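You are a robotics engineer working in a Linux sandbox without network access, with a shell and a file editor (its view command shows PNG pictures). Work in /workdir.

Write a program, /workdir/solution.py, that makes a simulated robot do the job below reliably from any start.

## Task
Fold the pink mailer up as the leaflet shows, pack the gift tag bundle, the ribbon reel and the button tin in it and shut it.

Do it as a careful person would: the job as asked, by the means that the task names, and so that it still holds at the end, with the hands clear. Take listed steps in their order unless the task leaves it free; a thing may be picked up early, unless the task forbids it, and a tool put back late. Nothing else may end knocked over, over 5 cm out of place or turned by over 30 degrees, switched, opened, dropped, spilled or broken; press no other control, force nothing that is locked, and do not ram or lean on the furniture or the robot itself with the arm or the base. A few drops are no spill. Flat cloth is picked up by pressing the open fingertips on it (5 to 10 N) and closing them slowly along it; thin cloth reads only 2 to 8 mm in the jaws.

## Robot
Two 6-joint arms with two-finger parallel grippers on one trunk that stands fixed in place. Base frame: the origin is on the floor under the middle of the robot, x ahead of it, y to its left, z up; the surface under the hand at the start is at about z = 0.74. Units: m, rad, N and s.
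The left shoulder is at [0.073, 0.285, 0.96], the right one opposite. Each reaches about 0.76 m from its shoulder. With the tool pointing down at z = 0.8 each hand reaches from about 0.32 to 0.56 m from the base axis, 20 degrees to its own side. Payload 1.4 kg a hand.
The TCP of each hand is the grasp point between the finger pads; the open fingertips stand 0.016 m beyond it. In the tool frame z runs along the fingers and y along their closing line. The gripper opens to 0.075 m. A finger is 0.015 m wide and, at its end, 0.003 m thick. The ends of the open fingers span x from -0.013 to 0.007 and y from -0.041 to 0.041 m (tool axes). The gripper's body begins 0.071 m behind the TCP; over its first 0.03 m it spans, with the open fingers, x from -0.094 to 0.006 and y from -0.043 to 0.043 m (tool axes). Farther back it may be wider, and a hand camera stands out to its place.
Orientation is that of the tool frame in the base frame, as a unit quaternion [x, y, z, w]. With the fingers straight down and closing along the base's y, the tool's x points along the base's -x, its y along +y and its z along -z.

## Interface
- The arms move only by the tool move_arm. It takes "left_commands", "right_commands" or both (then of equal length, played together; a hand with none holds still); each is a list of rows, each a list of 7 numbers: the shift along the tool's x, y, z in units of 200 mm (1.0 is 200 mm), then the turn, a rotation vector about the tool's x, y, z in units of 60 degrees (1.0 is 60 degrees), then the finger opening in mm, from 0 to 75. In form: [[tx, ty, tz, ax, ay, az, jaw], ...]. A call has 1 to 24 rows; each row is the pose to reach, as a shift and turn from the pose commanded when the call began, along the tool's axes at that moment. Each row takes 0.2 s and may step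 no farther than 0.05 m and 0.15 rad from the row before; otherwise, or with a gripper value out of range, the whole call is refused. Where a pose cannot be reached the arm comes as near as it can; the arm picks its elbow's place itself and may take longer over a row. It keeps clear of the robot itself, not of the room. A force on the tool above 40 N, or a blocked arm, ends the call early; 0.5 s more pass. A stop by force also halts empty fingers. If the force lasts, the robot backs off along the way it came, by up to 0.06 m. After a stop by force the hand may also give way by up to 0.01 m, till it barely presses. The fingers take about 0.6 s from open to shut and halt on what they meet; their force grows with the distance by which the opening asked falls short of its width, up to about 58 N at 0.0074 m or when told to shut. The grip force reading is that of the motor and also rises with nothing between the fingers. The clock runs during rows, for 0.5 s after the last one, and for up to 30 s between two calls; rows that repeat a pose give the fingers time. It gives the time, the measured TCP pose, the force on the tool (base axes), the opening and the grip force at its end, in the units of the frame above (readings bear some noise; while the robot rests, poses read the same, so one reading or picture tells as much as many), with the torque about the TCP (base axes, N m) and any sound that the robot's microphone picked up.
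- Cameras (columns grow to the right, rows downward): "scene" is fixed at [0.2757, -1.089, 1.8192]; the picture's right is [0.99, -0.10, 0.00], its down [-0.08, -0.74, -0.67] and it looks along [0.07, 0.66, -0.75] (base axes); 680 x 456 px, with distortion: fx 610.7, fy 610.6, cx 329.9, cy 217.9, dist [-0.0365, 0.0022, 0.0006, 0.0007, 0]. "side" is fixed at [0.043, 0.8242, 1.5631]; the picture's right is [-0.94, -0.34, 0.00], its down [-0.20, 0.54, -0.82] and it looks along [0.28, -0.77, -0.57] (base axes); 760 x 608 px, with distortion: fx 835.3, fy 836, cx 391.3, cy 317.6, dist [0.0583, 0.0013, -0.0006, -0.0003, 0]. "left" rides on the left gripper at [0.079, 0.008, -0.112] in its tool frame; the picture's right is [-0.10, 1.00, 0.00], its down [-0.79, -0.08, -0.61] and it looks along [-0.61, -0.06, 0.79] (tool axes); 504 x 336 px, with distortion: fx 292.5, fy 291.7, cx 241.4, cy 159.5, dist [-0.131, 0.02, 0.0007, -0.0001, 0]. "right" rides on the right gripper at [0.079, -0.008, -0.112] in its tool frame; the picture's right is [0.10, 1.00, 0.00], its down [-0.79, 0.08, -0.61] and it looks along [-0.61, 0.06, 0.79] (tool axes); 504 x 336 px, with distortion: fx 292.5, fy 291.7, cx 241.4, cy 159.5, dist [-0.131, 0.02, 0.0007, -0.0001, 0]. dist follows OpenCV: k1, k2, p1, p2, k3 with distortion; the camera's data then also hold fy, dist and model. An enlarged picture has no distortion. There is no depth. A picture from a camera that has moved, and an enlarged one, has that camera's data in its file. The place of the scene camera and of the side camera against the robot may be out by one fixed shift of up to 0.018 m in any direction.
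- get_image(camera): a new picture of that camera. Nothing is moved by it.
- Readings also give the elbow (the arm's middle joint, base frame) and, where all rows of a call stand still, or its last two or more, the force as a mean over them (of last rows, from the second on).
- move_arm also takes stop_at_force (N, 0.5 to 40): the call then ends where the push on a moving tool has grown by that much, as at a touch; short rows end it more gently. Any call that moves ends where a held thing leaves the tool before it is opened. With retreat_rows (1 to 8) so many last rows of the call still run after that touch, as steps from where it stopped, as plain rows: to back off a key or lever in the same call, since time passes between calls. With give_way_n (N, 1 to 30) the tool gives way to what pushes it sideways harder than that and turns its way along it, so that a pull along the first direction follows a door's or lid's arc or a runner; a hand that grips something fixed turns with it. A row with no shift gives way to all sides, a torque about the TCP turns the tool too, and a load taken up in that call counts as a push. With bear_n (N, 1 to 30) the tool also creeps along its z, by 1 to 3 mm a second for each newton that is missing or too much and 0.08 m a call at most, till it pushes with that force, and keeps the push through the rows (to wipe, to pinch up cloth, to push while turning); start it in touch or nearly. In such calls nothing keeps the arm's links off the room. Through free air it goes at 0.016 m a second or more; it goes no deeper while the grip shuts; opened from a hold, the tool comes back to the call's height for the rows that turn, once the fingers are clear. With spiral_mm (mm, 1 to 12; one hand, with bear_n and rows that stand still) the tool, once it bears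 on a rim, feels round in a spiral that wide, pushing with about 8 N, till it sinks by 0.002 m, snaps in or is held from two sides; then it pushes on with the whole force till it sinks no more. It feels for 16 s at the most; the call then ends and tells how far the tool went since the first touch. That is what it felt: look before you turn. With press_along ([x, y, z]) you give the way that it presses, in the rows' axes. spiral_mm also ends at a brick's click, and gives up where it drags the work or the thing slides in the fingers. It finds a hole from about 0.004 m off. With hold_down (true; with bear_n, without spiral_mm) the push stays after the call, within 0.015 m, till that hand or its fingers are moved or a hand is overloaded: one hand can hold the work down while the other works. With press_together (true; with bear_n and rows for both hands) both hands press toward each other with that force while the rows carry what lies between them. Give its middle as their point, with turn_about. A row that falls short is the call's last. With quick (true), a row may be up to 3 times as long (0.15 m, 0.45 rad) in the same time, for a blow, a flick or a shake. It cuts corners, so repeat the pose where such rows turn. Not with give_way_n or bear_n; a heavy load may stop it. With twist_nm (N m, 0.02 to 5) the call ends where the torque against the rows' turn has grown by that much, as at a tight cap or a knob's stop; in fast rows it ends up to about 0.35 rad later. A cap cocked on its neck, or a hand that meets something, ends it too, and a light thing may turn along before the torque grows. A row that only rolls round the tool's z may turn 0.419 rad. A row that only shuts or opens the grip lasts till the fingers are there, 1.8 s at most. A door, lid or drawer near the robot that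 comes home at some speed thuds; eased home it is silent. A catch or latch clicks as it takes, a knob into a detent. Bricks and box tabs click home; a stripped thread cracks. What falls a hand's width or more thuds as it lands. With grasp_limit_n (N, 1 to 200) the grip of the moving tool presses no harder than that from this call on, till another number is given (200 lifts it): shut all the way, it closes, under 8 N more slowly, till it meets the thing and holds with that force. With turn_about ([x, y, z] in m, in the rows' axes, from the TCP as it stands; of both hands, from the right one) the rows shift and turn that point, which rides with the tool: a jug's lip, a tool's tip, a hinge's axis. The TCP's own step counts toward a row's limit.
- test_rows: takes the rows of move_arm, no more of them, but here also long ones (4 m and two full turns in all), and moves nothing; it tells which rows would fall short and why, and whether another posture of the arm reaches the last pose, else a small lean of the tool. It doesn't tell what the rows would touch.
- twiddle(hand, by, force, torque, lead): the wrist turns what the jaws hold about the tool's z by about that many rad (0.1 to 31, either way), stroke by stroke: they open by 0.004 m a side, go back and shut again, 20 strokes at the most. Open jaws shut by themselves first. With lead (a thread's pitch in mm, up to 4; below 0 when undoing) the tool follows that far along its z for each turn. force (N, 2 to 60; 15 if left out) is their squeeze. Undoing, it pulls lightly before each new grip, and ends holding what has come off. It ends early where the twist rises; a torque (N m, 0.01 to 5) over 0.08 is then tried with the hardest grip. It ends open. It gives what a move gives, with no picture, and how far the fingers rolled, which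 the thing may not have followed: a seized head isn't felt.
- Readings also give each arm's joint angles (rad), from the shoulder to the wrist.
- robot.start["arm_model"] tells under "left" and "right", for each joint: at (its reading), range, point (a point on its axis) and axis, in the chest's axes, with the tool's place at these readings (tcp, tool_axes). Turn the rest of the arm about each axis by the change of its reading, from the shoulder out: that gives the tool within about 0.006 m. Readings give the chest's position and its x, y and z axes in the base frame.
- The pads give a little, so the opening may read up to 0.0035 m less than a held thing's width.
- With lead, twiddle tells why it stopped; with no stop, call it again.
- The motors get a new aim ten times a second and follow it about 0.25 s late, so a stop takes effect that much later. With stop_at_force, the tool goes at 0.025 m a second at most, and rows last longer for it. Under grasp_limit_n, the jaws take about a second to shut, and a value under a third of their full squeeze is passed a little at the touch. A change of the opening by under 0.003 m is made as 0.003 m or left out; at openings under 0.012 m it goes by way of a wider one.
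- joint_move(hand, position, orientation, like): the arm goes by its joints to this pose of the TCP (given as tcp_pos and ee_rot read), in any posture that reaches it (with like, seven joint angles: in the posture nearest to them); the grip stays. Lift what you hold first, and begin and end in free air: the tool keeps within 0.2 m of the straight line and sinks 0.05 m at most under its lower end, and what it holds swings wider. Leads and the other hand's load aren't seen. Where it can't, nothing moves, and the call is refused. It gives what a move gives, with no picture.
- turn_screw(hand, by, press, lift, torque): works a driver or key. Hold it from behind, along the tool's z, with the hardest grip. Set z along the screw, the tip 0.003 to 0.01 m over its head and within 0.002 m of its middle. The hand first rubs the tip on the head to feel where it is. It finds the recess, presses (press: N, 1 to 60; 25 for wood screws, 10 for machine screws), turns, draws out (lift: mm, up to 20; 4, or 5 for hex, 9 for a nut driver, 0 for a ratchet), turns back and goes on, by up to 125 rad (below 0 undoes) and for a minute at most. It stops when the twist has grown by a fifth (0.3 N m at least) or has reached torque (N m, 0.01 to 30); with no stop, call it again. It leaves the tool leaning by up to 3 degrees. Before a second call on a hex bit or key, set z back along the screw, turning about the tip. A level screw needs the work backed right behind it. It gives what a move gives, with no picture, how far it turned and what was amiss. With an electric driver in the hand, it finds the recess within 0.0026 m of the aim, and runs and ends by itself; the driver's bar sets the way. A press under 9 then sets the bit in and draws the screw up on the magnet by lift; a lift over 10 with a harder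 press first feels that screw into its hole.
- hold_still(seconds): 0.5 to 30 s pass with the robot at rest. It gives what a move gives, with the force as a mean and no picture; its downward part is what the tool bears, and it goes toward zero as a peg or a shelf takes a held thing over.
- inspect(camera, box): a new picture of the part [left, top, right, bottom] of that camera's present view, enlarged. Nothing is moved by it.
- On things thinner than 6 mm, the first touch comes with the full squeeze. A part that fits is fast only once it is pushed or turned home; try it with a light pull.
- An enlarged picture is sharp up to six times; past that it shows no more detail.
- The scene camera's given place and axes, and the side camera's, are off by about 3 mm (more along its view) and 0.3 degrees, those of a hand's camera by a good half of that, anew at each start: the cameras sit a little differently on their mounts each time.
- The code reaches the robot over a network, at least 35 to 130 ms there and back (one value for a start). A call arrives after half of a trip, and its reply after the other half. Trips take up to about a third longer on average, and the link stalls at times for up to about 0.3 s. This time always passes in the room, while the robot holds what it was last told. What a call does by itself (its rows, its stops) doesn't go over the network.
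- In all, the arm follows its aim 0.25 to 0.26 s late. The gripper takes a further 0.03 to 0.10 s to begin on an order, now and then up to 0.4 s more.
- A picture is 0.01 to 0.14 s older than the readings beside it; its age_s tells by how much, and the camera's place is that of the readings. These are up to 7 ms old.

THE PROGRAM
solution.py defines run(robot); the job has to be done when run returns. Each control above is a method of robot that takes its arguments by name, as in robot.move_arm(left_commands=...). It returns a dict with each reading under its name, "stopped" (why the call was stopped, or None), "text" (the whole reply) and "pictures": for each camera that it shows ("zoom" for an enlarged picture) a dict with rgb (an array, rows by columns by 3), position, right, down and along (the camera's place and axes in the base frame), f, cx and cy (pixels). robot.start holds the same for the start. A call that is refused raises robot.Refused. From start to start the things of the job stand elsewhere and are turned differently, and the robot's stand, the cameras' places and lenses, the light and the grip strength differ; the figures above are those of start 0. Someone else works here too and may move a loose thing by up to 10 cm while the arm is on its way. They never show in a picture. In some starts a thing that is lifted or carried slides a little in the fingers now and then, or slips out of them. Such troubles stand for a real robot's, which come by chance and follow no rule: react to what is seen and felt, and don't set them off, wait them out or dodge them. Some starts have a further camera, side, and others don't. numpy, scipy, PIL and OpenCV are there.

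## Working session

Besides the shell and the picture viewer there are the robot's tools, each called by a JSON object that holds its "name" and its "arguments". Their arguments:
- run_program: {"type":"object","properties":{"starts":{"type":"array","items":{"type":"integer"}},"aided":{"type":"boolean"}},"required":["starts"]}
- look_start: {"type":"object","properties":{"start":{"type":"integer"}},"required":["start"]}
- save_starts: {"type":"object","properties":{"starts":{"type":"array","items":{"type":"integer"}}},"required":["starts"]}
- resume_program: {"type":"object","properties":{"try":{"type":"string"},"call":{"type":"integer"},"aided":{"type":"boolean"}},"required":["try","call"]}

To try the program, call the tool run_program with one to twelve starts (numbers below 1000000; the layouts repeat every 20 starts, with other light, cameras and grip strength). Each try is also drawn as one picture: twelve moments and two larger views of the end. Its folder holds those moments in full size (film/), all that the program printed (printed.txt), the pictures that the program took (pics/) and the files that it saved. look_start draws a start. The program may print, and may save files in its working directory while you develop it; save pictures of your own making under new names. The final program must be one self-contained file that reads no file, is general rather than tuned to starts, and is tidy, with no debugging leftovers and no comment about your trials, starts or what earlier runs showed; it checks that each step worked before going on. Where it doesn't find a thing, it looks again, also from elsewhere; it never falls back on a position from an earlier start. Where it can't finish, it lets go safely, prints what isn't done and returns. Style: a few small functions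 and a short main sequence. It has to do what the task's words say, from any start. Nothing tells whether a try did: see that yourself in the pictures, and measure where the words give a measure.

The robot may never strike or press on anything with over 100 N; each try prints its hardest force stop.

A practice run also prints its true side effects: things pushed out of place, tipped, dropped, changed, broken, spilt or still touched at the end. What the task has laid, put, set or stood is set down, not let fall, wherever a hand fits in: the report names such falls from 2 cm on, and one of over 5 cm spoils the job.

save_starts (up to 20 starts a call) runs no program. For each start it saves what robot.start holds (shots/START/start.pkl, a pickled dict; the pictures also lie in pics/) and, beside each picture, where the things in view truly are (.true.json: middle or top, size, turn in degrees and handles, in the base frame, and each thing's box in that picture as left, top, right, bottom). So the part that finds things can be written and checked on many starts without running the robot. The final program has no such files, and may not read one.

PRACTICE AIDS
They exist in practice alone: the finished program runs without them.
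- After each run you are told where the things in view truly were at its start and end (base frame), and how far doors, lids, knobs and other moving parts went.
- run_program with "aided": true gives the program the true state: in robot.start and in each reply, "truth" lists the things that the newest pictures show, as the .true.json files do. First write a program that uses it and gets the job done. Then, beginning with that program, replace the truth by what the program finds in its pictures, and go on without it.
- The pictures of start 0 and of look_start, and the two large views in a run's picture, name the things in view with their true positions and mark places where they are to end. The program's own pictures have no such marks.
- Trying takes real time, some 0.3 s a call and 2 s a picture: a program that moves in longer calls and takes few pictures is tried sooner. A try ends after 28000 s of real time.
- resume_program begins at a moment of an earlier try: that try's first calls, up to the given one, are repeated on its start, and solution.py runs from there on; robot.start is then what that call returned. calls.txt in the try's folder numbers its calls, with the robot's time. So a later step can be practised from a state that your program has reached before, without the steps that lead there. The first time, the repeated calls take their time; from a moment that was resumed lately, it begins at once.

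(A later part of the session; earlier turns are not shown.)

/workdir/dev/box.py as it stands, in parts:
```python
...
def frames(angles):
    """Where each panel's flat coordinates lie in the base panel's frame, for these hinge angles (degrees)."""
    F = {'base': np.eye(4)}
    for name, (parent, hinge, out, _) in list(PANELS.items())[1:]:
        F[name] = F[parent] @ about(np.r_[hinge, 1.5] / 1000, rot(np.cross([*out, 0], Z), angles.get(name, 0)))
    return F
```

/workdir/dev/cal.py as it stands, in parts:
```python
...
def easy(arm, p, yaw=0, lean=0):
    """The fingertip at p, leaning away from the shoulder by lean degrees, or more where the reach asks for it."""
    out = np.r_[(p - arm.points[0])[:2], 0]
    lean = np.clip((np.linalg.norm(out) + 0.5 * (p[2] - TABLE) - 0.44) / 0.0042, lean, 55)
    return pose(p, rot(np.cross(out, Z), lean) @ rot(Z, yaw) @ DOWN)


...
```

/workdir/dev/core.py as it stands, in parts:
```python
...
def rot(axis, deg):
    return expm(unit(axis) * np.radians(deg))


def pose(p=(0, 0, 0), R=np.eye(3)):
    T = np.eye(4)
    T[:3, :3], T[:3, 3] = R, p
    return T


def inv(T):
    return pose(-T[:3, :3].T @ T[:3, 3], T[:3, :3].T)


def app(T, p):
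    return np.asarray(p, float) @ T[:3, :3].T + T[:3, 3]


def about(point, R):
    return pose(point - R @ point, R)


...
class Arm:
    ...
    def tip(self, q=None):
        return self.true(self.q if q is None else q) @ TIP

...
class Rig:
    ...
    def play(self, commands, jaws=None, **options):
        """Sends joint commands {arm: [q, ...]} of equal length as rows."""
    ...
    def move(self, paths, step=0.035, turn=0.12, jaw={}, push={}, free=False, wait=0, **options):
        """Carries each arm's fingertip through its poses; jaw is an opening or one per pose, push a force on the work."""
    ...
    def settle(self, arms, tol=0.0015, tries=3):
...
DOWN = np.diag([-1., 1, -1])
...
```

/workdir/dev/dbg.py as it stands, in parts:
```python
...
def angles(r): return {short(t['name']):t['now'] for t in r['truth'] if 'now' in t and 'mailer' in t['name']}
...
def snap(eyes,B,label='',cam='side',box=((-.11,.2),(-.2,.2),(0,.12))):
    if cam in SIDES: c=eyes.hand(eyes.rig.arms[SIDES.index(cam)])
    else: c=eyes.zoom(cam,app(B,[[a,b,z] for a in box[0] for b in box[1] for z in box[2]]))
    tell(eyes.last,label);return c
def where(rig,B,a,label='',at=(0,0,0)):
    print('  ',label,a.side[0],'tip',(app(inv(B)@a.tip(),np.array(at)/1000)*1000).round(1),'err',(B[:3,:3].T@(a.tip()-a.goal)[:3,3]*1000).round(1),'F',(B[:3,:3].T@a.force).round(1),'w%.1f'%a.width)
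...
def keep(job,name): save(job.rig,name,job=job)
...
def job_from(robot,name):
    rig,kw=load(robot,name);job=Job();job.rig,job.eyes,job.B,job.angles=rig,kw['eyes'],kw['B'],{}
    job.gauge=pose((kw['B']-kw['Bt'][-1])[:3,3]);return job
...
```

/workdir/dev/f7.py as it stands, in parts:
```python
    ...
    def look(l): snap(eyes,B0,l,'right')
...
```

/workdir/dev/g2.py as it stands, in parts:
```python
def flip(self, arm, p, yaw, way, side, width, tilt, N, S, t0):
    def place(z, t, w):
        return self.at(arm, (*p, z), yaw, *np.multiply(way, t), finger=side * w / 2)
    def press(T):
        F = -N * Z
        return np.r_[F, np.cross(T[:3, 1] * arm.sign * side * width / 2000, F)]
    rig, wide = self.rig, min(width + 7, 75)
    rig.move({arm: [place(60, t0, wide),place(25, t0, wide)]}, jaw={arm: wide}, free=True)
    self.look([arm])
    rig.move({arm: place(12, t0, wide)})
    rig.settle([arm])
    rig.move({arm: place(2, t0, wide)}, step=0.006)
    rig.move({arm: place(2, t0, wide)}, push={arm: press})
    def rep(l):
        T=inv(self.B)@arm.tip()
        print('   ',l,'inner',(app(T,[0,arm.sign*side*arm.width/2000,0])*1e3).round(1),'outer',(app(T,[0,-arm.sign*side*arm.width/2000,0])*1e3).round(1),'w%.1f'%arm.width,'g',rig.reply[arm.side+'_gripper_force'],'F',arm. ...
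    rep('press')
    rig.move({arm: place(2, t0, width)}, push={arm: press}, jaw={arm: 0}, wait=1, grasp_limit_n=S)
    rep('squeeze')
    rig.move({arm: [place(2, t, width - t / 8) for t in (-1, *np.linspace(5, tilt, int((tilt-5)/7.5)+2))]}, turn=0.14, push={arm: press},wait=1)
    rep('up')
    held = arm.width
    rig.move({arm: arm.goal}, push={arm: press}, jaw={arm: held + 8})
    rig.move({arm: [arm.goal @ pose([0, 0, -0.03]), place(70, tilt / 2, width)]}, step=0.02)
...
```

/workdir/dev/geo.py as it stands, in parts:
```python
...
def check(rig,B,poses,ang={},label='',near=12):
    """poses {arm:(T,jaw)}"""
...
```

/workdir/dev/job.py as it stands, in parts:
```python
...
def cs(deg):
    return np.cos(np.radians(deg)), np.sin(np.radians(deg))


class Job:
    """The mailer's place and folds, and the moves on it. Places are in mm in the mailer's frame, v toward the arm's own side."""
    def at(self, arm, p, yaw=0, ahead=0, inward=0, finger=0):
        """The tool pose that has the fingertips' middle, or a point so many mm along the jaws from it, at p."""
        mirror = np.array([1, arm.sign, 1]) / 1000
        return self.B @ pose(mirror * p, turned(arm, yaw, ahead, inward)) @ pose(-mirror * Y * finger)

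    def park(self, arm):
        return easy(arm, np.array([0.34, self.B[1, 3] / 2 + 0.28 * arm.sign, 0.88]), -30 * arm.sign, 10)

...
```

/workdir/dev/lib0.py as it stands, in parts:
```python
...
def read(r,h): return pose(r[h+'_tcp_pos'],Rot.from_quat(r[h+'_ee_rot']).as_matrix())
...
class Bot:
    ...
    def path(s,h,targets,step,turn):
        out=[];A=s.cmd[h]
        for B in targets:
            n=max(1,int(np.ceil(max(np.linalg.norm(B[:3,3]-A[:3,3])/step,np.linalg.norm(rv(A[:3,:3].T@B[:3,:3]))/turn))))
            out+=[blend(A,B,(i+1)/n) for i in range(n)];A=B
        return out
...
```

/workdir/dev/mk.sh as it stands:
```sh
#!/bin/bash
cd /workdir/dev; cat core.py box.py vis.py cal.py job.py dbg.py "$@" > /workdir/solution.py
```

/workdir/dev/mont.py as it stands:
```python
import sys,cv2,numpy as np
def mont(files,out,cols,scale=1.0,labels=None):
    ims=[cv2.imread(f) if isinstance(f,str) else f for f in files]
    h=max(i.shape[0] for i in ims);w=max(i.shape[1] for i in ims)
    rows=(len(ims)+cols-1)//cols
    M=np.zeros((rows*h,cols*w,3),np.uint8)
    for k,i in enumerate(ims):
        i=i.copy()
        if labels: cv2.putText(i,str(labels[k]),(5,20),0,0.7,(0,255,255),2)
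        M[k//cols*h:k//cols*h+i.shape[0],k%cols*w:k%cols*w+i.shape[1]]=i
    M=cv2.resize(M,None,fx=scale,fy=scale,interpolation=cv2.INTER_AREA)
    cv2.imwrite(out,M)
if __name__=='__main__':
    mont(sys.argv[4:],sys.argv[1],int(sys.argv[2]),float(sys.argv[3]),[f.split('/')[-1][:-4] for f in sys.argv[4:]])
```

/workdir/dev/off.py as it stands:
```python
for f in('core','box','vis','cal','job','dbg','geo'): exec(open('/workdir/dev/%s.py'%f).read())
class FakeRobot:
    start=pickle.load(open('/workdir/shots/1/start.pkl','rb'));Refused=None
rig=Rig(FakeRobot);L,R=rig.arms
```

{"name": "resume_program", "arguments": {"try": "020_start13", "call": 30, "aided": true}}

```text
start 13: the program crashed; ended at 50 s after 9 calls; force stops 1, the hardest at 40 N; side effects: mailer is still touched; picture: runs/033_start13/film.png
truly, at the start (base frame, m): pink mailer middle [0.382, 0.0, 0.741], turned -118.0 degrees; gift tag bundle middle [0.508, 0.306, 0.748], turned 60.0 degrees; pink mailer inside top [0.386, -0.002, 0.743], turned -118.0 degrees; ribbon reel middle [0.377, -0.276, 0.748], turned -35.0 degrees; button tin middle [0.462, -0.257, 0.748], turned 83.0 degrees; pink mailer front wall middle [0.314, 0.037, 0.741], turned to 0.0 degrees (shut 90.0, open 0.0); pink mailer left front ear middle [0.368, 0.135, 0.741], turned to -0.0 degrees (shut 90.0, open 0.0); pink mailer right inner wall middle [0.297, -0.158, 0.741], turned to 0.0 degrees (shut 90.0, open 0.0); pink mailer right back ear middle [0.397, -0.135, 0.741], turned to 0.0 degrees (shut 90.0, open 0.0); pink mailer right wall top middle [0.311, -0.132, 0.741], turned to 0.0 degrees (shut 90.0, open 0.0); pink mailer left outer wall middle [0.439, 0.105, 0.741], turned to -0.0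 degrees (shut 90.0, open 0.0); pink mailer right lid wing middle [0.471, -0.163, 0.741], turned to 0.0 degrees (shut 90.0, open 0.0); pink mailer right outer wall middle [0.325, -0.106, 0.741], turned to -0.0 degrees (shut 90.0, open 0.0); pink mailer left wall top middle [0.453, 0.132, 0.741], turned to -0.0 degrees (shut 90.0, open 0.0); pink mailer right front ear middle [0.262, -0.063, 0.741], turned to -0.0 degrees (shut 90.0, open 0.0); pink mailer left inner wall middle [0.467, 0.157, 0.741], turned to 0.0 degrees (shut 90.0, open 0.0)
truly, at the end (base frame, m): pink mailer middle [0.396, 0.009, 0.741], turned -100.0 degrees; gift tag bundle middle [0.508, 0.306, 0.748], turned 60.0 degrees; pink mailer inside top [0.399, 0.008, 0.743], turned -100.0 degrees; ribbon reel middle [0.377, -0.276, 0.748], turned -35.0 degrees; button tin middle [0.462, -0.257, 0.748], turned 83.0 degrees; pink mailer front wall middle [0.319, 0.022, 0.742], turned to 0.3 degrees (shut 90.0, open 0.0); pink mailer right front ear middle [0.3, -0.088, 0.742], turned to 0.1 degrees (shut 90.0, open 0.0); pink mailer right outer wall middle [0.374, -0.11, 0.742], turned to 0.3 degrees (shut 90.0, open 0.0); pink mailer right wall top middle [0.369, -0.139, 0.742], turned to 0.2 degrees (shut 90.0, open 0.0); pink mailer left front ear middle [0.34, 0.133, 0.742], turned to 0.1 degrees (shut 90.0, open 0.0); pink mailer right inner wall middle [0.364, -0.167, 0.742], turned to -0.0 degrees (shut 90.0, open 0.0); pink mailer back wall middle [0.472, -0.005, 0.742], turned to 0.0 degrees (shut 90.0, open 0.0); pink mailer right back ear middle [0.451, -0.116, 0.742], turned to 0.1 degrees (shut 90.0, open 0.0); pink mailer left outer wall middle [0.417, 0.127, 0.742], turned to 0.0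 degrees (shut 90.0, open 0.0); pink mailer left wall top middle [0.422, 0.156, 0.742], turned to 0.0 degrees (shut 90.0, open 0.0); pink mailer left inner wall middle [0.428, 0.184, 0.742], turned to 0.0 degrees (shut 90.0, open 0.0)
truly, parts that move: pink mailer front wall turns from 90 (shut) to 0 (open) degrees: 0 at the start, 0 to 0.3 on the way, 0.3 at the end; pink mailer left front ear turns from 90 (shut) to 0 (open) degrees: -0 at the start, -0 to 0.1 on the way, 0.1 at the end; pink mailer right inner wall turns from 90 (shut) to 0 (open) degrees: 0 at the start, 0 to 0 on the way, -0 at the end; pink mailer right back ear turns from 90 (shut) to 0 (open) degrees: 0 at the start, 0 to 0.1 on the way, 0.1 at the end; pink mailer right wall top turns from 90 (shut) to 0 (open) degrees: 0 at the start, 0 to 0.2 on the way, 0.2 at the end; pink mailer left outer wall turns from 90 (shut) to 0 (open) degrees: -0 at the start, -0 to -0 on the way, 0 at the end; pink mailer right lid wing turns from 90 (shut) to 0 (open) degrees: 0 at the start, 0 to 0 on the way, 0 at the end; pink mailer right outer wall turns from 90 (shut) to 0 (open) degrees: -0 at the start, -0 to 0.3 on the way, 0.3 at the end
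(26, 12, -4) (402.1 8.4 -9.9)
[look] box (398.0 8.0 -10.0) tilt 0 z 2 
     fit-true (0.0 1.0 0.4) moved (0.0 1.0 0.2) tipfix [[-0.3, -1.0, -1.8]] [ 83 183]
    press inner [-41.5 -42.3  -1.1] outer [-115.6  -42.    -3. ] w74.1 g 0.0 F [ 6. -2. 33.]
STOP stopped in row 2 (right hand): the force on the tool passed its limit at 40 N (the readings are from after the stop); the commanded pose is now the measured one []
Traceback (most recent call last):
  File "solution.py", line 823, in run
    flip(job,R,(-36,40),90,(-1,0),1,68,30,*v)
    ~~~~^^^^^^^^^^^^^^^^^^^^^^^^^^^^^^^^^^^^^
  File "solution.py", line 812, in flip
    rig.move({arm: place(2, t0, width)}, push={arm: press}, jaw={arm: 0}, wait=1, grasp_limit_n=S)
    ~~~~~~~~^^^^^^^^^^^^^^^^^^^^^^^^^^^^^^^^^^^^^^^^^^^^^^^^^^^^^^^^^^^^^^^^^^^^^^^^^^^^^^^^^^^^^^
  File "solution.py", line 246, in move
    ok = self.play(commands, jaws, **options)
  File "solution.py", line 226, in play
    raise Failed('a move was cut short')
<run_path>.Failed: a move was cut short
```

```bash
cd /workdir; sed -i 's/v=\[(26,12,-4).*\]\[variant/v=[(20,10,-4),(20,15,-4),(20,7,-4),(20,12,-6)][variant/' dev/g2.py; echo 0 > ck/count; dev/mk.sh g2.py
```

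```text
(no output)
```

{"name": "resume_program", "arguments": {"try": "020_start13", "call": 30, "aided": true}}

```text
start 13: the program crashed; ended at 50 s after 9 calls; force stops 1, the hardest at 40 N; side effects: mailer is still touched; mailer front is still touched; picture: runs/034_start13/film.png
truly, at the start (base frame, m): pink mailer middle [0.382, 0.0, 0.741], turned -118.0 degrees; gift tag bundle middle [0.508, 0.306, 0.748], turned 60.0 degrees; pink mailer inside top [0.386, -0.002, 0.743], turned -118.0 degrees; ribbon reel middle [0.377, -0.276, 0.748], turned -35.0 degrees; button tin middle [0.462, -0.257, 0.748], turned 83.0 degrees; pink mailer front wall middle [0.314, 0.037, 0.741], turned to 0.0 degrees (shut 90.0, open 0.0); pink mailer left front ear middle [0.368, 0.135, 0.741], turned to -0.0 degrees (shut 90.0, open 0.0); pink mailer right inner wall middle [0.297, -0.158, 0.741], turned to 0.0 degrees (shut 90.0, open 0.0); pink mailer right back ear middle [0.397, -0.135, 0.741], turned to 0.0 degrees (shut 90.0, open 0.0); pink mailer right wall top middle [0.311, -0.132, 0.741], turned to 0.0 degrees (shut 90.0, open 0.0); pink mailer left outer wall middle [0.439, 0.105, 0.741], turned to -0.0 degrees (shut 90.0, open 0.0); pink mailer right lid wing middle [0.471, -0.163, 0.741], turned to 0.0 degrees (shut 90.0, open 0.0); pink mailer right outer wall middle [0.325, -0.106, 0.741], turned to -0.0 degrees (shut 90.0, open 0.0); pink mailer left wall top middle [0.453, 0.132, 0.741], turned to -0.0 degrees (shut 90.0, open 0.0); pink mailer right front ear middle [0.262, -0.063, 0.741], turned to -0.0 degrees (shut 90.0, open 0.0); pink mailer left inner wall middle [0.467, 0.157, 0.741], turned to 0.0 degrees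 (shut 90.0, open 0.0)
truly, at the end (base frame, m): pink mailer middle [0.396, 0.009, 0.741], turned -100.0 degrees; gift tag bundle middle [0.508, 0.306, 0.748], turned 60.0 degrees; pink mailer inside top [0.4, 0.008, 0.743], turned -100.0 degrees; ribbon reel middle [0.377, -0.276, 0.748], turned -35.0 degrees; button tin middle [0.462, -0.257, 0.748], turned 83.0 degrees; pink mailer front wall middle [0.319, 0.023, 0.742], turned to 0.4 degrees (shut 90.0, open 0.0); pink mailer right front ear middle [0.3, -0.088, 0.742], turned to 0.1 degrees (shut 90.0, open 0.0); pink mailer right outer wall middle [0.374, -0.109, 0.742], turned to 0.6 degrees (shut 90.0, open 0.0); pink mailer right wall top middle [0.369, -0.139, 0.742], turned to 0.2 degrees (shut 90.0, open 0.0); pink mailer left front ear middle [0.34, 0.133, 0.742], turned to 0.1 degrees (shut 90.0, open 0.0); pink mailer right inner wall middle [0.364, -0.167, 0.743], turned to -0.0 degrees (shut 90.0, open 0.0); pink mailer back wall middle [0.473, -0.005, 0.742], turned to 0.0 degrees (shut 90.0, open 0.0); pink mailer right back ear middle [0.451, -0.115, 0.742], turned to 0.1 degrees (shut 90.0, open 0.0); pink mailer left outer wall middle [0.417, 0.127, 0.742], turned to 0.0 degrees (shut 90.0, open 0.0); pink mailer left wall top middle [0.423, 0.156, 0.742], turned to 0.0 degrees (shut 90.0, open 0.0); pink mailer left inner wall middle [0.428, 0.185, 0.742], turned to 0.0 degrees (shut 90.0, open 0.0)
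truly, parts that move: pink mailer front wall turns from 90 (shut) to 0 (open) degrees: 0 at the start, 0 to 0.4 on the way, 0.4 at the end; pink mailer left front ear turns from 90 (shut) to 0 (open) degrees: -0 at the start, -0 to 0.1 on the way, 0.1 at the end; pink mailer right inner wall turns from 90 (shut) to 0 (open) degrees: 0 at the start, 0 to 0 on the way, -0 at the end; pink mailer right back ear turns from 90 (shut) to 0 (open) degrees: 0 at the start, 0 to 0.1 on the way, 0.1 at the end; pink mailer right wall top turns from 90 (shut) to 0 (open) degrees: 0 at the start, 0 to 0.2 on the way, 0.2 at the end; pink mailer left outer wall turns from 90 (shut) to 0 (open) degrees: -0 at the start, -0 to -0 on the way, 0 at the end; pink mailer right lid wing turns from 90 (shut) to 0 (open) degrees: 0 at the start, 0 to 0 on the way, 0 at the end; pink mailer right outer wall turns from 90 (shut) to 0 (open) degrees: -0 at the start, -0 to 0.6 on the way, 0.6 at the end
(20, 10, -4) (402.1 8.4 -9.9)
[look] box (398.0 8.0 -10.0) tilt 0 z 2 
     fit-true (-0.1 1.2 0.4) moved (-0.1 1.2 0.3) tipfix [[-0.2, -1.1, -1.6]] [ 83 183]
    press inner [-40.1 -40.9   3.8] outer [-114.4  -40.6    0.7] w74.4 g 0.2 F [ 4. -1. 29.]
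STOP stopped in row 2 (right hand): the force on the tool passed its limit at 40 N (the readings are from after the stop); the commanded pose is now the measured one []
Traceback (most recent call last):
  File "solution.py", line 823, in run
    flip(job,R,(-36,40),90,(-1,0),1,68,30,*v)
    ~~~~^^^^^^^^^^^^^^^^^^^^^^^^^^^^^^^^^^^^^
  File "solution.py", line 812, in flip
    rig.move({arm: place(2, t0, width)}, push={arm: press}, jaw={arm: 0}, wait=1, grasp_limit_n=S)
    ~~~~~~~~^^^^^^^^^^^^^^^^^^^^^^^^^^^^^^^^^^^^^^^^^^^^^^^^^^^^^^^^^^^^^^^^^^^^^^^^^^^^^^^^^^^^^^
  File "solution.py", line 246, in move
    ok = self.play(commands, jaws, **options)
  File "solution.py", line 226, in play
    raise Failed('a move was cut short')
<run_path>.Failed: a move was cut short
```

```bash
cd /workdir; python3 - <<'E'
s=open('dev/g2.py').read()
s=s.replace("rig.move({arm: place(2, t0, width)}, push={arm: press}, jaw={arm: 0}, wait=1, grasp_limit_n=S)","rig.play({arm:[arm.qc]*2},{arm:[0,0]},grasp_limit_n=S[0])")
s=s.replace("push={arm: press},wait=1)","push={arm: press},wait=1,grasp_limit_n=S[1])")
s=s.replace("min(width + 7, 75)","min(width + 6, 75)")
s=s.replace("[(20,10,-4),(20,15,-4),(20,7,-4),(20,12,-6)]","[(17,(9,14),-4),(17,(9,9),-4),(17,(12,18),-4),(17,(9,14),-6)]")
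s=s.replace("    flip(job,","    tryflip(job,")
s+='''
def tryflip(job,arm,*a):
    try: flip(job,arm,*a)
    except Failed as e:
        print('FAILED',e);job.rig.move({arm:pose([0,0,.06])@arm.goal},jaw={arm:75})
'''
open('dev/g2.py','w').write(s)
E
echo 0 > ck/count; dev/mk.sh g2.py
```

```text
(no output)
```

{"name": "resume_program", "arguments": {"try": "020_start13", "call": 30, "aided": true}}

```text
start 13: the program ran to its end; ended at 123 s after 49 calls; force stops 0; side effects: none; picture: runs/035_start13/film.png
truly, at the start (base frame, m): pink mailer middle [0.382, 0.0, 0.741], turned -118.0 degrees; gift tag bundle middle [0.508, 0.306, 0.748], turned 60.0 degrees; pink mailer inside top [0.386, -0.002, 0.743], turned -118.0 degrees; ribbon reel middle [0.377, -0.276, 0.748], turned -35.0 degrees; button tin middle [0.462, -0.257, 0.748], turned 83.0 degrees; pink mailer front wall middle [0.314, 0.037, 0.741], turned to 0.0 degrees (shut 90.0, open 0.0); pink mailer left front ear middle [0.368, 0.135, 0.741], turned to -0.0 degrees (shut 90.0, open 0.0); pink mailer right inner wall middle [0.297, -0.158, 0.741], turned to 0.0 degrees (shut 90.0, open 0.0); pink mailer right back ear middle [0.397, -0.135, 0.741], turned to 0.0 degrees (shut 90.0, open 0.0); pink mailer right wall top middle [0.311, -0.132, 0.741], turned to 0.0 degrees (shut 90.0, open 0.0); pink mailer left outer wall middle [0.439, 0.105, 0.741], turned to -0.0 degrees (shut 90.0, open 0.0); pink mailer right lid wing middle [0.471, -0.163, 0.741], turned to 0.0 degrees (shut 90.0, open 0.0); pink mailer right outer wall middle [0.325, -0.106, 0.741], turned to -0.0 degrees (shut 90.0, open 0.0); pink mailer left wall top middle [0.453, 0.132, 0.741],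 turned to -0.0 degrees (shut 90.0, open 0.0); pink mailer right front ear middle [0.262, -0.063, 0.741], turned to -0.0 degrees (shut 90.0, open 0.0); pink mailer left inner wall middle [0.467, 0.157, 0.741], turned to 0.0 degrees (shut 90.0, open 0.0)
truly, at the end (base frame, m): pink mailer middle [0.394, 0.007, 0.742], turned -100.0 degrees; gift tag bundle middle [0.508, 0.306, 0.748], turned 60.0 degrees; pink mailer inside top [0.398, 0.006, 0.743], turned -100.0 degrees; ribbon reel middle [0.377, -0.276, 0.748], turned -35.0 degrees; button tin middle [0.462, -0.257, 0.748], turned 83.0 degrees; pink mailer right inner wall middle [0.364, -0.168, 0.748], turned to 14.4 degrees (shut 90.0, open 0.0); pink mailer left inner wall middle [0.424, 0.182, 0.748], turned to 12.4 degrees (shut 90.0, open 0.0); pink mailer right wall top middle [0.369, -0.141, 0.742], turned to 1.0 degrees (shut 90.0, open 0.0); pink mailer left front ear middle [0.338, 0.131, 0.743], turned to 0.1 degrees (shut 90.0, open 0.0); pink mailer left wall top middle [0.42, 0.155, 0.742], turned to 1.3 degrees (shut 90.0, open 0.0); pink mailer right outer wall middle [0.374, -0.111, 0.742], turned to -0.0 degrees (shut 90.0, open 0.0); pink mailer left outer wall middle [0.415, 0.125, 0.742], turned to 0.0 degrees (shut 90.0, open 0.0); pink mailer right front ear middle [0.3, -0.091, 0.743], turned to 0.1 degrees (shut 90.0, open 0.0); pink mailer right back ear middle [0.45, -0.117, 0.742], turned to 0.6 degrees (shut 90.0, open 0.0); pink mailer left back ear middle [0.489, 0.104, 0.742], turned to 0.3 degrees (shut 90.0, open 0.0); pink mailer right lid wing middle [0.53, -0.119, 0.742], turned to 0.0 degrees (shut 90.0, open 0.0)
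truly, parts that move: pink mailer front wall turns from 90 (shut) to 0 (open) degrees: 0 at the start, 0 to 4 on the way, 4 at the end; pink mailer left front ear turns from 90 (shut) to 0 (open) degrees: -0 at the start, -0 to 0.1 on the way, 0.1 at the end; pink mailer right inner wall turns from 90 (shut) to 0 (open) degrees: 0 at the start, -0.3 to 39.8 on the way, 14.4 at the end; pink mailer right back ear turns from 90 (shut) to 0 (open) degrees: 0 at the start, 0 to 0.6 on the way, 0.6 at the end; pink mailer right wall top turns from 90 (shut) to 0 (open) degrees: 0 at the start, 0 to 4.8 on the way, 1 at the end; pink mailer left outer wall turns from 90 (shut) to 0 (open) degrees: -0 at the start, -0.1 to 0.4 on the way, 0 at the end; pink mailer right lid wing turns from 90 (shut) to 0 (open) degrees: 0 at the start, 0 to 0.1 on the way, 0 at the end; pink mailer right outer wall turns from 90 (shut) to 0 (open) degrees: -0 at the start, -0.2 to 0.2 on the way, -0 at the end
(17, (9, 14), -4) (402.1 8.4 -9.9)
[look] box (398.0 8.0 -10.0) tilt 0 z 2 
     fit-true (-0.1 0.8 0.4) moved (-0.1 0.8 0.3) tipfix [[-0.1, -1.0, -1.5]] [ 85 185]
    press inner [-37.9 -39.5   5.3] outer [-111.1  -39.4    1.4] w73.3 g 0.1 F [ 4. -2. 26.]
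    squeeze inner [-48.1 -40.4   3.4] outer [-109.7  -40.     1.1] w61.6 g 9.4 F [ 2.  1. 26.]
    up inner [-46.3 -37.9   4.1] outer [-76.7 -38.3  21.2] w34.8 g 0.0 F [-1. -2. 19.]
[look] box (392.0 9.0 -11.0) tilt 0 z 2 fr=4
     fit-true (1.2 -0.2 0.7) moved (-4.8 -1.0 -0.6) tipfix [[-0.3, 0.1, -0.6]] [125 304]
    press inner [  38.6 -105.     2.7] outer [ 110.4 -104.8   -0.5] w71.9 g 0.0 F [-8. -2. 23.]
    squeeze inner [  43.8 -104.8    2.2] outer [ 106.8 -104.6   -0.5] w63.1 g 8.9 F [-6. -3. 24.]
    up inner [  41.8 -103.5    4.7] outer [  57.2 -103.2   19.3] w21.3 g 0.0 F [ 1.  2. 18.]
[look] box (395.0 7.0 -11.0) tilt 0 z 2 fr=4
     fit-true (1.0 0.3 0.3) moved (3.1 -0.9 -0.5) tipfix [[-0.3, -0.7, -0.4]] [151 226]
    press inner [ -14.  -138.6    4.3] outer [ -14.  -212.4    0.4] w73.9 g 0.0 F [-2.  3. 27.]
    squeeze inner [ -15.1 -150.3    1.9] outer [ -14.7 -210.4    0.1] w60.1 g 7.6 F [-1.  0. 27.]
    up inner [ -15.5 -149.6    3.8] outer [ -15.  -190.4   35.6] w51.7 g 9.6 F [-4. -6. 20.]
[look] box (395.0 11.0 -10.0) tilt 0 z 2 Rin=14 Rto=1 fr=4
     fit-true (0.7 -1.7 0.0) moved (-1.1 2.0 0.8) tipfix [[-0.4, 0.7, 0.7]] [141 205]
    press inner [-13.5 138.9   0. ] outer [-12.7 211.8  -2.5] w73.0 g 0.0 F [ 2. -5. 21.]
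    squeeze inner [-13.5 141.1  -0.8] outer [-12.6 212.1  -2.8] w71.1 g 5.4 F [-0. -2. 24.]
    up inner [-12.3 139.8   1.7] outer [-12.2 187.6  37.2] w59.6 g 1.4 F [-3.  4. 21.]
[look] box (394.0 7.0 -10.0) tilt 0 z 2 Lin=12 Lto=1 Rin=14 Rto=1
     fit-true (-1.0 0.6 0.5) moved (-2.0 -1.8 0.5) tipfix [[0.9, -0.7, -0.4]] [231 331]
```

```bash
cd /workdir; cat > dev/g3.py <<'E'
def run(robot):
    job=job_from(robot,'std382');rig=job.rig;L,R=rig.arms;self=job
    arm,p,yaw,way,side,width,N,t0=R,(-36,40),90,(-1,0),1,68,17,-4
    def place(z, t, w):
        return self.at(arm, (*p, z), yaw, *np.multiply(way, t), finger=side * w / 2)
    def press(T):
        F = -N * Z
        return np.r_[F, np.cross(T[:3, 1] * arm.sign * side * width / 2000, F)]
    wide=74
    rig.move({L:job.park(L)},free=True)
    rig.move({arm: [place(60, t0, wide),place(25, t0, wide)]}, jaw={arm: wide}, free=True)
    rig.move({arm: place(12, t0, wide)})
    rig.settle([arm])
    def rep(l):
        T=inv(self.B)@arm.tip()
        r=rig.robot.inspect(camera='right',box=[140,70,320,160])
        print('   ',l,'inner',(app(T,[0,arm.sign*side*arm.width/2000,0])*1e3).round(1),'outer',(app(T,[0,-arm.sign*side*arm.width/2000,0])*1e3).round(1),'w%.1f'%arm.width,'g',rig.reply[arm.side+'_gripper_force'],'F',arm.force.round(),'tau',rig.reply[arm.side+'_wrist_torque'],angles(r).get('fr'))
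    rep('hover')
    keep(job,'h0')
    rig.move({arm: place(2, t0, wide)}, step=0.006)
    rig.move({arm: place(2, t0, wide)}, push={arm: press})
    rep('press')
    rig.play({arm:[arm.qc]*2},{arm:[0,0]},grasp_limit_n=9)
    rep('squeeze')
    for t in (-2,0,3,6,9,12,15,19,23):
        rig.move({arm: place(2, t, width - t / 8)}, push={arm: press},grasp_limit_n=12)
        rep(t)
        if arm.width<45: break
E
dev/mk.sh g3.py
```

```text
(no output)
```

{"name": "resume_program", "arguments": {"try": "020_start13", "call": 30, "aided": true}}

```text
start 13: the program ran to its end; ended at 67 s after 30 calls; force stops 0; side effects: mailer is still touched; picture: runs/036_start13/film.png
truly, at the start (base frame, m): pink mailer middle [0.382, 0.0, 0.741], turned -118.0 degrees; gift tag bundle middle [0.508, 0.306, 0.748], turned 60.0 degrees; pink mailer inside top [0.386, -0.002, 0.743], turned -118.0 degrees; ribbon reel middle [0.377, -0.276, 0.748], turned -35.0 degrees; button tin middle [0.462, -0.257, 0.748], turned 83.0 degrees; pink mailer front wall middle [0.314, 0.037, 0.741], turned to 0.0 degrees (shut 90.0, open 0.0); pink mailer left front ear middle [0.368, 0.135, 0.741], turned to -0.0 degrees (shut 90.0, open 0.0); pink mailer right inner wall middle [0.297, -0.158, 0.741], turned to 0.0 degrees (shut 90.0, open 0.0); pink mailer right back ear middle [0.397, -0.135, 0.741], turned to 0.0 degrees (shut 90.0, open 0.0); pink mailer right wall top middle [0.311, -0.132, 0.741], turned to 0.0 degrees (shut 90.0, open 0.0); pink mailer left outer wall middle [0.439, 0.105, 0.741], turned to -0.0 degrees (shut 90.0, open 0.0); pink mailer right lid wing middle [0.471, -0.163, 0.741], turned to 0.0 degrees (shut 90.0, open 0.0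); pink mailer right outer wall middle [0.325, -0.106, 0.741], turned to -0.0 degrees (shut 90.0, open 0.0); pink mailer left wall top middle [0.453, 0.132, 0.741], turned to -0.0 degrees (shut 90.0, open 0.0); pink mailer right front ear middle [0.262, -0.063, 0.741], turned to -0.0 degrees (shut 90.0, open 0.0); pink mailer left inner wall middle [0.467, 0.157, 0.741], turned to 0.0 degrees (shut 90.0, open 0.0)
truly, at the end (base frame, m): pink mailer middle [0.394, 0.009, 0.741], turned -100.0 degrees; gift tag bundle middle [0.508, 0.306, 0.748], turned 60.0 degrees; pink mailer inside top [0.398, 0.008, 0.743], turned -100.0 degrees; ribbon reel middle [0.377, -0.276, 0.748], turned -35.0 degrees; button tin middle [0.462, -0.257, 0.748], turned 83.0 degrees; pink mailer front wall middle [0.318, 0.023, 0.746], turned to 9.5 degrees (shut 90.0, open 0.0); pink mailer right front ear middle [0.299, -0.087, 0.746], turned to 0.1 degrees (shut 90.0, open 0.0); pink mailer right outer wall middle [0.372, -0.109, 0.742], turned to 0.5 degrees (shut 90.0, open 0.0); pink mailer right wall top middle [0.367, -0.138, 0.742], turned to 0.2 degrees (shut 90.0, open 0.0); pink mailer back wall middle [0.471, -0.005, 0.742], turned to -0.0 degrees (shut 90.0, open 0.0); pink mailer right inner wall middle [0.362, -0.167, 0.742], turned to -0.0 degrees (shut 90.0, open 0.0); pink mailer left front ear middle [0.34, 0.133, 0.746], turned to 0.1 degrees (shut 90.0, open 0.0); pink mailer right back ear middle [0.449, -0.115, 0.742], turned to 0.1 degrees (shut 90.0, open 0.0); pink mailer left outer wall middle [0.416, 0.127, 0.742], turned to 0.1 degrees (shut 90.0, open 0.0); pink mailer left wall top middle [0.422, 0.156, 0.742], turned to 0.0 degrees (shut 90.0, open 0.0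); pink mailer left inner wall middle [0.427, 0.185, 0.742], turned to 0.0 degrees (shut 90.0, open 0.0)
truly, parts that move: pink mailer front wall turns from 90 (shut) to 0 (open) degrees: 0 at the start, 0 to 27.3 on the way, 9.5 at the end; pink mailer left front ear turns from 90 (shut) to 0 (open) degrees: -0 at the start, -0 to 0.1 on the way, 0.1 at the end; pink mailer right inner wall turns from 90 (shut) to 0 (open) degrees: 0 at the start, 0 to 0 on the way, -0 at the end; pink mailer right back ear turns from 90 (shut) to 0 (open) degrees: 0 at the start, 0 to 0.2 on the way, 0.1 at the end; pink mailer right wall top turns from 90 (shut) to 0 (open) degrees: 0 at the start, 0 to 0.2 on the way, 0.2 at the end; pink mailer left outer wall turns from 90 (shut) to 0 (open) degrees: -0 at the start, -0 to 0.1 on the way, 0.1 at the end; pink mailer right lid wing turns from 90 (shut) to 0 (open) degrees: 0 at the start, 0 to 0 on the way, 0 at the end; pink mailer right outer wall turns from 90 (shut) to 0 (open) degrees: -0 at the start, -0 to 0.6 on the way, 0.5 at the end
    hover inner [-35.7 -37.2  11.8] outer [-109.4  -37.7    6.9] w73.9 g 0.1 F [0. 1. 2.] tau [-0.14, -0.03, -0.05] 0.1
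CHECKPOINT h0 call 37
    press inner [-37.7 -37.6   5.1] outer [-111.2  -37.4    1.8] w73.5 g 0.0 F [ 3. -2. 27.] tau [-0.02, 0.91, -0.01] 0.1
    squeeze inner [-45.3 -37.8   3.8] outer [-109.   -37.6    1.4] w63.8 g 8.7 F [ 0. -1. 27.] tau [0.08, 0.05, 0.0] 0.2
    -2 inner [-42.6 -39.1   3.8] outer [-106.4  -38.8    2.3] w63.8 g 8.5 F [-6. -3. 22.] tau [0.03, -0.9, -0.15] 1.0
    0 inner [-42.7 -38.6   4. ] outer [-106.5  -38.4    4.6] w63.8 g 7.9 F [-6. -3. 23.] tau [-0.08, -0.94, -0.17] 3.4
    3 inner [-42.4 -38.6   4.3] outer [-105.9  -38.3    8.2] w63.6 g 7.1 F [-5. -4. 22.] tau [-0.11, -1.01, -0.15] 7.2
    6 inner [-42.5 -38.7   4.1] outer [-105.2  -38.6   11.4] w63.1 g 13.0 F [-4. -4. 21.] tau [-0.08, -1.0, -0.21] 10.9
    9 inner [-42.3 -38.8   4. ] outer [-104.3  -38.7   14.2] w62.9 g 12.9 F [-5. -3. 22.] tau [-0.1, -1.02, -0.14] 14.4
    12 inner [-41.8 -38.7   4. ] outer [-103.   -38.5   17.8] w62.7 g 10.6 F [-6. -2. 22.] tau [-0.07, -1.0, -0.04] 18.6
    15 inner [-41.5 -38.6   4.2] outer [-101.7  -38.7   20.9] w62.5 g 9.3 F [-6. -3. 22.] tau [-0.04, -1.02, -0.13] 22.0
    19 inner [-42.6 -38.6   4.1] outer [-99.3 -38.5  25.2] w60.5 g 7.8 F [-7. -4. 22.] tau [-0.02, -0.84, -0.05] 27.3
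    23 inner [-46.1 -38.3   4.4] outer [-92.4 -38.6  25.7] w51.0 g 0.1 F [-3. -2. 20.] tau [-0.06, -0.45, -0.03] 9.5
```

```bash
cd /workdir; ls runs/036_start13/pics/*.png | tr '\n' ' '; python3 - <<'E'
import glob,sys,cv2
sys.path.insert(0,'dev')
from mont import mont
f=sorted(glob.glob('runs/036_start13/pics/*zoom*.png'))
print(cv2.imread(f[0]).shape)
k=[1,2,4,6,8,9,10,11]
import numpy as np
g=lambda i:(255*(i/255.)**0.7).astype(np.uint8)
mont([g(cv2.imread(f[i])) for i in k],'/tmp/m.png',2,0.85,k)
E
```

```text
runs/036_start13/pics/038_right.png runs/036_start13/pics/046_zoom.png runs/036_start13/pics/050_zoom.png runs/036_start13/pics/053_zoom.png runs/036_start13/pics/055_zoom.png runs/036_start13/pics/057_zoom.png runs/036_start13/pics/059_zoom.png runs/036_start13/pics/061_zoom.png runs/036_start13/pics/064_zoom.png runs/036_start13/pics/066_zoom.png runs/036_start13/pics/068_zoom.png runs/036_start13/pics/070_zoom.png runs/036_start13/pics/073_zoom.png (332, 504, 3)
```

View /tmp/m.png

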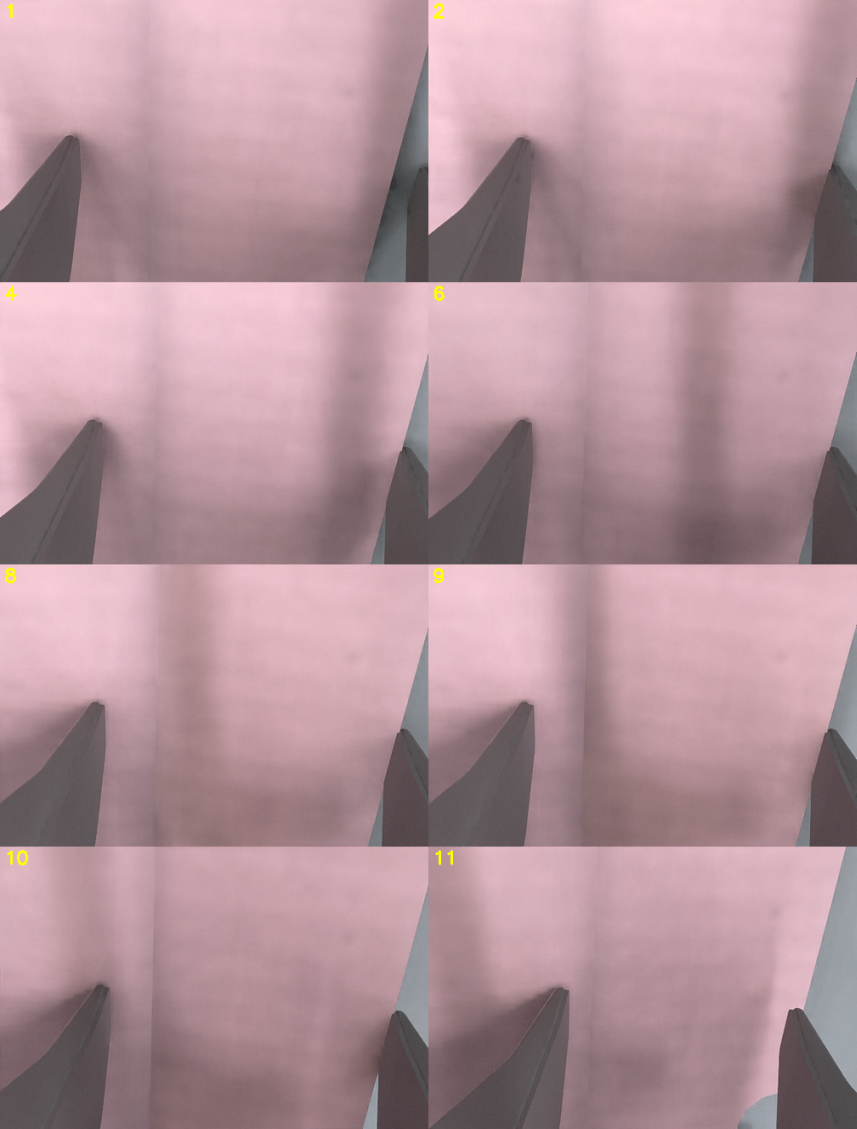

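```bash
cd /workdir
cat > /tmp/c1.py <<'E'
exec(open('/workdir/dev/off.py').read())
job=Job();job.rig=rig
for x in(.35,.42):
  job.B=B=pose([x,0,.74]);print('--- x',x)
  print('B push')
  for beta,phi in((0,15),(30,32),(65,32)):
    Bb=B@about(np.array([.0513,0,.0015]),rot(Y,beta));ang={'front':phi,'back':beta,'innerL':14,'innerR':14}
    E=app(inv(B)@Bb@frames(ang)['front'],[-.1047,0,0])*1000
    lam=17;a=beta+phi
    tip=E+14*np.array([cs(lam)[1],0,-cs(lam)[0]]) if a<90-lam else E+14*np.array([cs(a)[0],0,-cs(a)[1]])
    check(rig,Bb,{R:(job.at(R,(tip[0]-3,45,max(tip[2],4)),90,10,20),0),L:(job.at(L,(85,60,3),90,0,30),0)},ang,'b%d'%beta)
  print('front')
  for a in(20,90,147):
    c,s=cs(a);tip=(-51.3-40*c-4*s,45,max(4,1.5+40*s-4*c)) if a>50 else (-104,45,4)
    check(rig,B,{R:(job.at(R,tip,90,10,20),0),L:(job.at(L,(30,60,3),90,5,30),0)},{'front':a,'back':28,'innerL':14,'innerR':14},'a%d'%a)
  print('back')
  for a in(28,60,100,147):
    c,s=cs(a);r=64;tip=(51.3+r*c+6*s,70,1.5+r*s-6*c)
    for ah,inw in((0,50),(15,50)):
      hold=job.at(L,(-25,40,3),90,5,30) if a<120 else job.at(L,(-25,138,3),30,5,35)
      check(rig,B,{R:(job.at(R,tip,0,ah,inw),0),L:(hold,0)},{'front':90,'back':a,'innerL':14,'innerR':14},'a%d ah%d'%(a,ah),near=8)
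E
python3 /tmp/c1.py
```

```text
--- x 0.35
B push
b0 | R front:finger@9 -3 | L back:finger@2 -2 || arms 127 rail/rail
b30 | R front:finger@14 -3 | L back:finger@2 -2 || arms 109 j5/fore
b65 | R front:finger@1 -0 | L back:finger@2 -2 || arms 73 rail/j4
front
a20 | R front:finger@14 -1 | L base:finger@1 -3 || arms 66 rail/rail
a90 | R front:finger@1 -1 | L base:finger@1 -3 || arms 36 finger/rail
a147 | R front:finger@1 0 | L base:finger@1 -3 || arms 6 finger/rail
back
a28 ah0 | R back:finger@2 5 lid:finger@14 -4 wingR:finger@64 -7 | L base:finger@2 -3 front:finger@64 2 || arms 157 finger/finger
a28 ah15 | R back:finger@9 4 lid:finger@14 -4 wingR:finger@20 -4 | L base:finger@2 -3 front:finger@64 2 || arms 147 rail/rail
a60 ah0 | R back:finger@2 5 lid:finger@20 -3 wingR:finger@73 -9 | L base:finger@2 -3 front:finger@64 2 || arms 128 finger/finger
a60 ah15 | R back:finger@2 5 lid:finger@9 -3 wingR:finger@64 -7 | L base:finger@2 -3 front:finger@64 2 || arms 128 finger/finger
a100 ah0 | R lid:finger@2 -1 wingR:finger@14 -0 | L base:finger@2 -3 front:finger@64 2 flap:j5@184 -16 || arms 93 finger/finger
a100 ah15 | R back:finger@2 7 lid:finger@20 -3 wingR:finger@73 -6 | L base:finger@2 -3 front:finger@64 2 flap:j5@184 -16 || arms 94 finger/finger
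a147 ah0 | R back:finger@2 7 lid:finger@2 0 wingR:finger@9 5 | L outerL:finger@1 -3 topL:finger@5 1 innerL:finger@9 6 || arms 204 finger/finger
a147 ah15 | R lid:finger@2 -1 wingR:finger@9 3 | L outerL:finger@1 -3 topL:finger@5 1 innerL:finger@9 6 || arms 203 finger/finger
--- x 0.42
B push
b0 | R front:finger@9 -3 | L back:finger@1 -2 || arms 127 rail/rail
b30 | R front:finger@14 -3 | L back:finger@1 -2 || arms 108 j5/fore
b65 | R front:finger@2 -0 | L back:finger@1 -2 || arms 72 rail/j4
front
a20 | R front:finger@14 -1 | L base:finger@2 -3 || arms 66 rail/rail
a90 | R front:finger@2 -1 | L base:finger@2 -3 || arms 36 finger/rail
a147 | R front:finger@2 0 | L base:finger@2 -3 || arms 6 finger/rail
back
a28 ah0 | R back:finger@2 5 lid:finger@14 -4 wingR:finger@64 -7 | L base:finger@1 -3 front:finger@64 2 || arms 157 finger/finger
a28 ah15 | R back:finger@9 4 lid:finger@14 -4 wingR:finger@20 -4 | L base:finger@1 -3 front:finger@64 2 || arms 147 rail/rail
a60 ah0 | R back:finger@2 5 lid:finger@20 -3 wingR:finger@73 -9 | L base:finger@1 -3 front:finger@64 2 || arms 128 finger/finger
a60 ah15 | R back:finger@2 5 lid:finger@9 -3 wingR:finger@64 -7 | L base:finger@1 -3 front:finger@64 2 || arms 128 finger/finger
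a100 ah0 | R lid:finger@2 -1 wingR:finger@14 -0 | L base:finger@1 -3 front:finger@64 2 flap:j5@184 -20 || arms 93 finger/finger
a100 ah15 | R back:finger@2 7 lid:finger@20 -3 wingR:finger@73 -6 | L base:finger@1 -3 front:finger@64 2 flap:j5@184 -20 || arms 94 finger/finger
a147 ah0 | R back:finger@2 7 lid:finger@2 0 wingR:finger@9 5 | L outerL:finger@1 -3 topL:finger@5 1 innerL:finger@9 6 || arms 204 finger/finger
a147 ah15 | R lid:finger@2 -1 wingR:finger@9 3 | L outerL:finger@1 -3 topL:finger@5 1 innerL:finger@9 6 || arms 203 finger/finger
```

```bash
cd /workdir; cat > dev/job.py <<'E'
def turned(arm, yaw=0, ahead=0, inward=0):
    """Fingers down, the wide side turned by yaw from ahead to the other arm, then pointing ahead and to the other arm."""
    return rot(-Y, ahead) @ rot(X, -arm.sign * inward) @ rot(Z, -arm.sign * yaw) @ DOWN


def cs(deg):
    return np.cos(np.radians(deg)), np.sin(np.radians(deg))


def polar(r, deg):
    return r * np.array(cs(deg))


class Job:
    """The mailer's place and folds, and the moves on it. Places are in mm in the mailer's frame, v toward the arm's own side."""

    def at(self, arm, p, yaw=0, ahead=0, inward=0, finger=0):
        """The tool pose that has the fingertips' middle, or a point so many mm along the jaws from it, at p."""
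        mirror = np.array([1, arm.sign, 1]) / 1000
        return self.B @ pose(mirror * p, turned(arm, yaw, ahead, inward)) @ pose(-mirror * Y * finger)

    def park(self, arm):
        return easy(arm, np.array([0.34, self.B[1, 3] / 2 + 0.28 * arm.sign, 0.88]), -30 * arm.sign, 10)

    def flip(self, arm, p, yaw, way, side, width, tilt):
        """Starts a fold on the flat blank: one fingertip presses at p, the other takes the panel's edge and swings it up."""
        def place(z, t, w):
            return self.at(arm, (*p, z), yaw, *np.multiply(way, t), finger=side * w / 2)

        def press(T):
            F = -17 * Z
            return np.r_[F, np.cross(T[:3, 1] * arm.sign * side * width / 2000, F)]
        rig, wide = self.rig, width + 6
        rig.move({arm: [place(60, -4, wide), place(25, -4, wide)]}, jaw={arm: wide}, free=True)
        self.look([arm])
        rig.move({arm: place(12, -4, wide)})
        rig.settle([arm])
        rig.move({arm: place(2, -4, wide)}, step=0.006)
        rig.move({arm: place(2, -4, wide)}, push={arm: press})
        rig.play({arm: [arm.qc] * 2}, {arm: [0, 0]}, grasp_limit_n=9)
        w0 = arm.width
        rig.move({arm: [place(2, t, width - 4) for t in (-2, *range(0, tilt, 3), tilt)]}, push={arm: press}, wait=2, grasp_limit_n=13)
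        held = arm.width
        print('   flip w %.1f -> %.1f' % (w0, held), rig.reply[arm.side + '_gripper_force'])
        rig.move({arm: arm.goal}, push={arm: press}, jaw={arm: held + 8})
        rig.move({arm: [arm.goal @ pose([0, 0, -0.03]), place(70, tilt / 2, width)]}, step=0.02, grasp_limit_n=200)

    def hold(self, arm, p, lean, force=11):
        """Pins the mailer to the table with the shut fingertips."""
        def place(z):
            return self.at(arm, (*p, z), *lean)
        self.rig.move({arm: [place(90), place(25)]}, jaw={arm: 0}, free=True)
        self.rig.move({arm: place(5)}, step=0.006)
        self.rig.move({arm: place(5)}, push={arm: -force * Z})
        where(self.rig, self.B, arm, 'hold')

    def let_go(self, arm):
        self.rig.move({arm: [pose([0, 0, z]) @ arm.goal for z in (0.015, 0.09)]}, step=0.02)

    def behind_front(self, front, back=0):
        """Where the shut fingertips stand when they push the front wall, with the base swung up about the back crease."""
        edge = np.array([51.3, 1.5]) + polar(102.6, 180 - back) + polar(53.4, 180 - back - front) + polar(4.5, 270 - back - front)
        u, z = edge - polar(15, 180 - max(back + front, 73))
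        return u, 40, max(z, 5)

    def rock_base(self, arm, angle):
        """Starts the back fold, by swinging the base up while the back wall is pinned."""
        def place(p):
            return self.at(arm, p, 90, 10, 25)
        rig = self.rig
        rig.move({arm: [place((-114, 40, 70)), place((-114, 40, 25))]}, jaw={arm: 0}, free=True)
        self.look([arm])
        rig.move({arm: place((-112, 40, 6))}, step=0.008)
        rig.settle([arm])
        arc = [place(self.behind_front(36, b)) for b in np.linspace(0, angle, 10)]
        rig.move({arm: arc}, step=0.012, wait=5)
        where(rig, self.B, arm, 'rocked')
        snap(self.eyes, self.B, 'rocked', 'scene')
        rig.move({arm: [pose(self.B[:3, 0] * -0.012) @ T for T in arc[:4:-1]] + [place((-120, 40, 120))]}, step=0.02)

    def fold_front(self, arm, angle):
        def place(p):
            return self.at(arm, p, 90, 10, 30)
        rig = self.rig
        rig.move({arm: [place((-114, 40, 70)), place((-114, 40, 25))]}, jaw={arm: 0}, free=True)
        self.look([arm])
        rig.move({arm: place((-112, 40, 7))}, step=0.008)
        arc = [place(self.behind_front(a)) for a in np.linspace(36, angle, 10)]
        rig.move({arm: arc}, step=0.008, wait=10)
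        where(rig, self.B, arm, 'pushed')
        snap(self.eyes, self.B, 'pushed', 'scene')
        rig.move({arm: arc[:3:-1] + [place((-66, 40, 45)), place((-70, 40, 90))]}, step=0.02)

    def fold_back(self, arm, start, angle):
        def place(a, v=68, off=7):
            u, z = np.array([51.3, 1.5]) + polar(66, a) + polar(off, a - 90)
            return self.at(arm, (u, v, max(z, 7)), 0, 0, 50)
        rig = self.rig
        rig.move({arm: [pose([0, 0, 0.06]) @ place(start, 150, 22), place(start, 150, 22)]}, jaw={arm: 0}, free=True)
        self.look([arm])
        rig.move({arm: [place(start, 68, 22)] + [place(a) for a in np.linspace(start, angle, 10)]}, step=0.01, wait=10)
        where(rig, self.B, arm, 'pushed')
        snap(self.eyes, self.B, 'pushed', 'scene')
        rest = 0.68 * (angle - 14.5)
        rig.move({arm: [place(a) for a in np.linspace(angle, rest, 6)] + [place(rest, 68, 22), place(rest, 150, 22)]}, step=0.02)
E
cat > dev/g4.py <<'E'
def run(robot):
    job=job_from(robot,'std382');rig=job.rig;L,R=rig.arms
    rig.move({L:job.park(L)},free=True)
    job.flip(R,(-39,40),90,(-1,0),1,66,30)
    job.flip(R,(-15,140),0,(0,-1),-1,65,36)
    rig.move({R:job.park(R)},free=True)
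    job.flip(L,(-15,140),0,(0,-1),-1,65,36)
    job.look([L])
    keep(job,'a1')
    job.hold(L,(85,60),(90,0,30))
    job.rock_base(R,62)
    job.let_go(L)
    job.look([R]);snap(job.eyes,job.B,'rest','scene')
    keep(job,'a2')
E
dev/mk.sh g4.py
```

```text
(no output)
```

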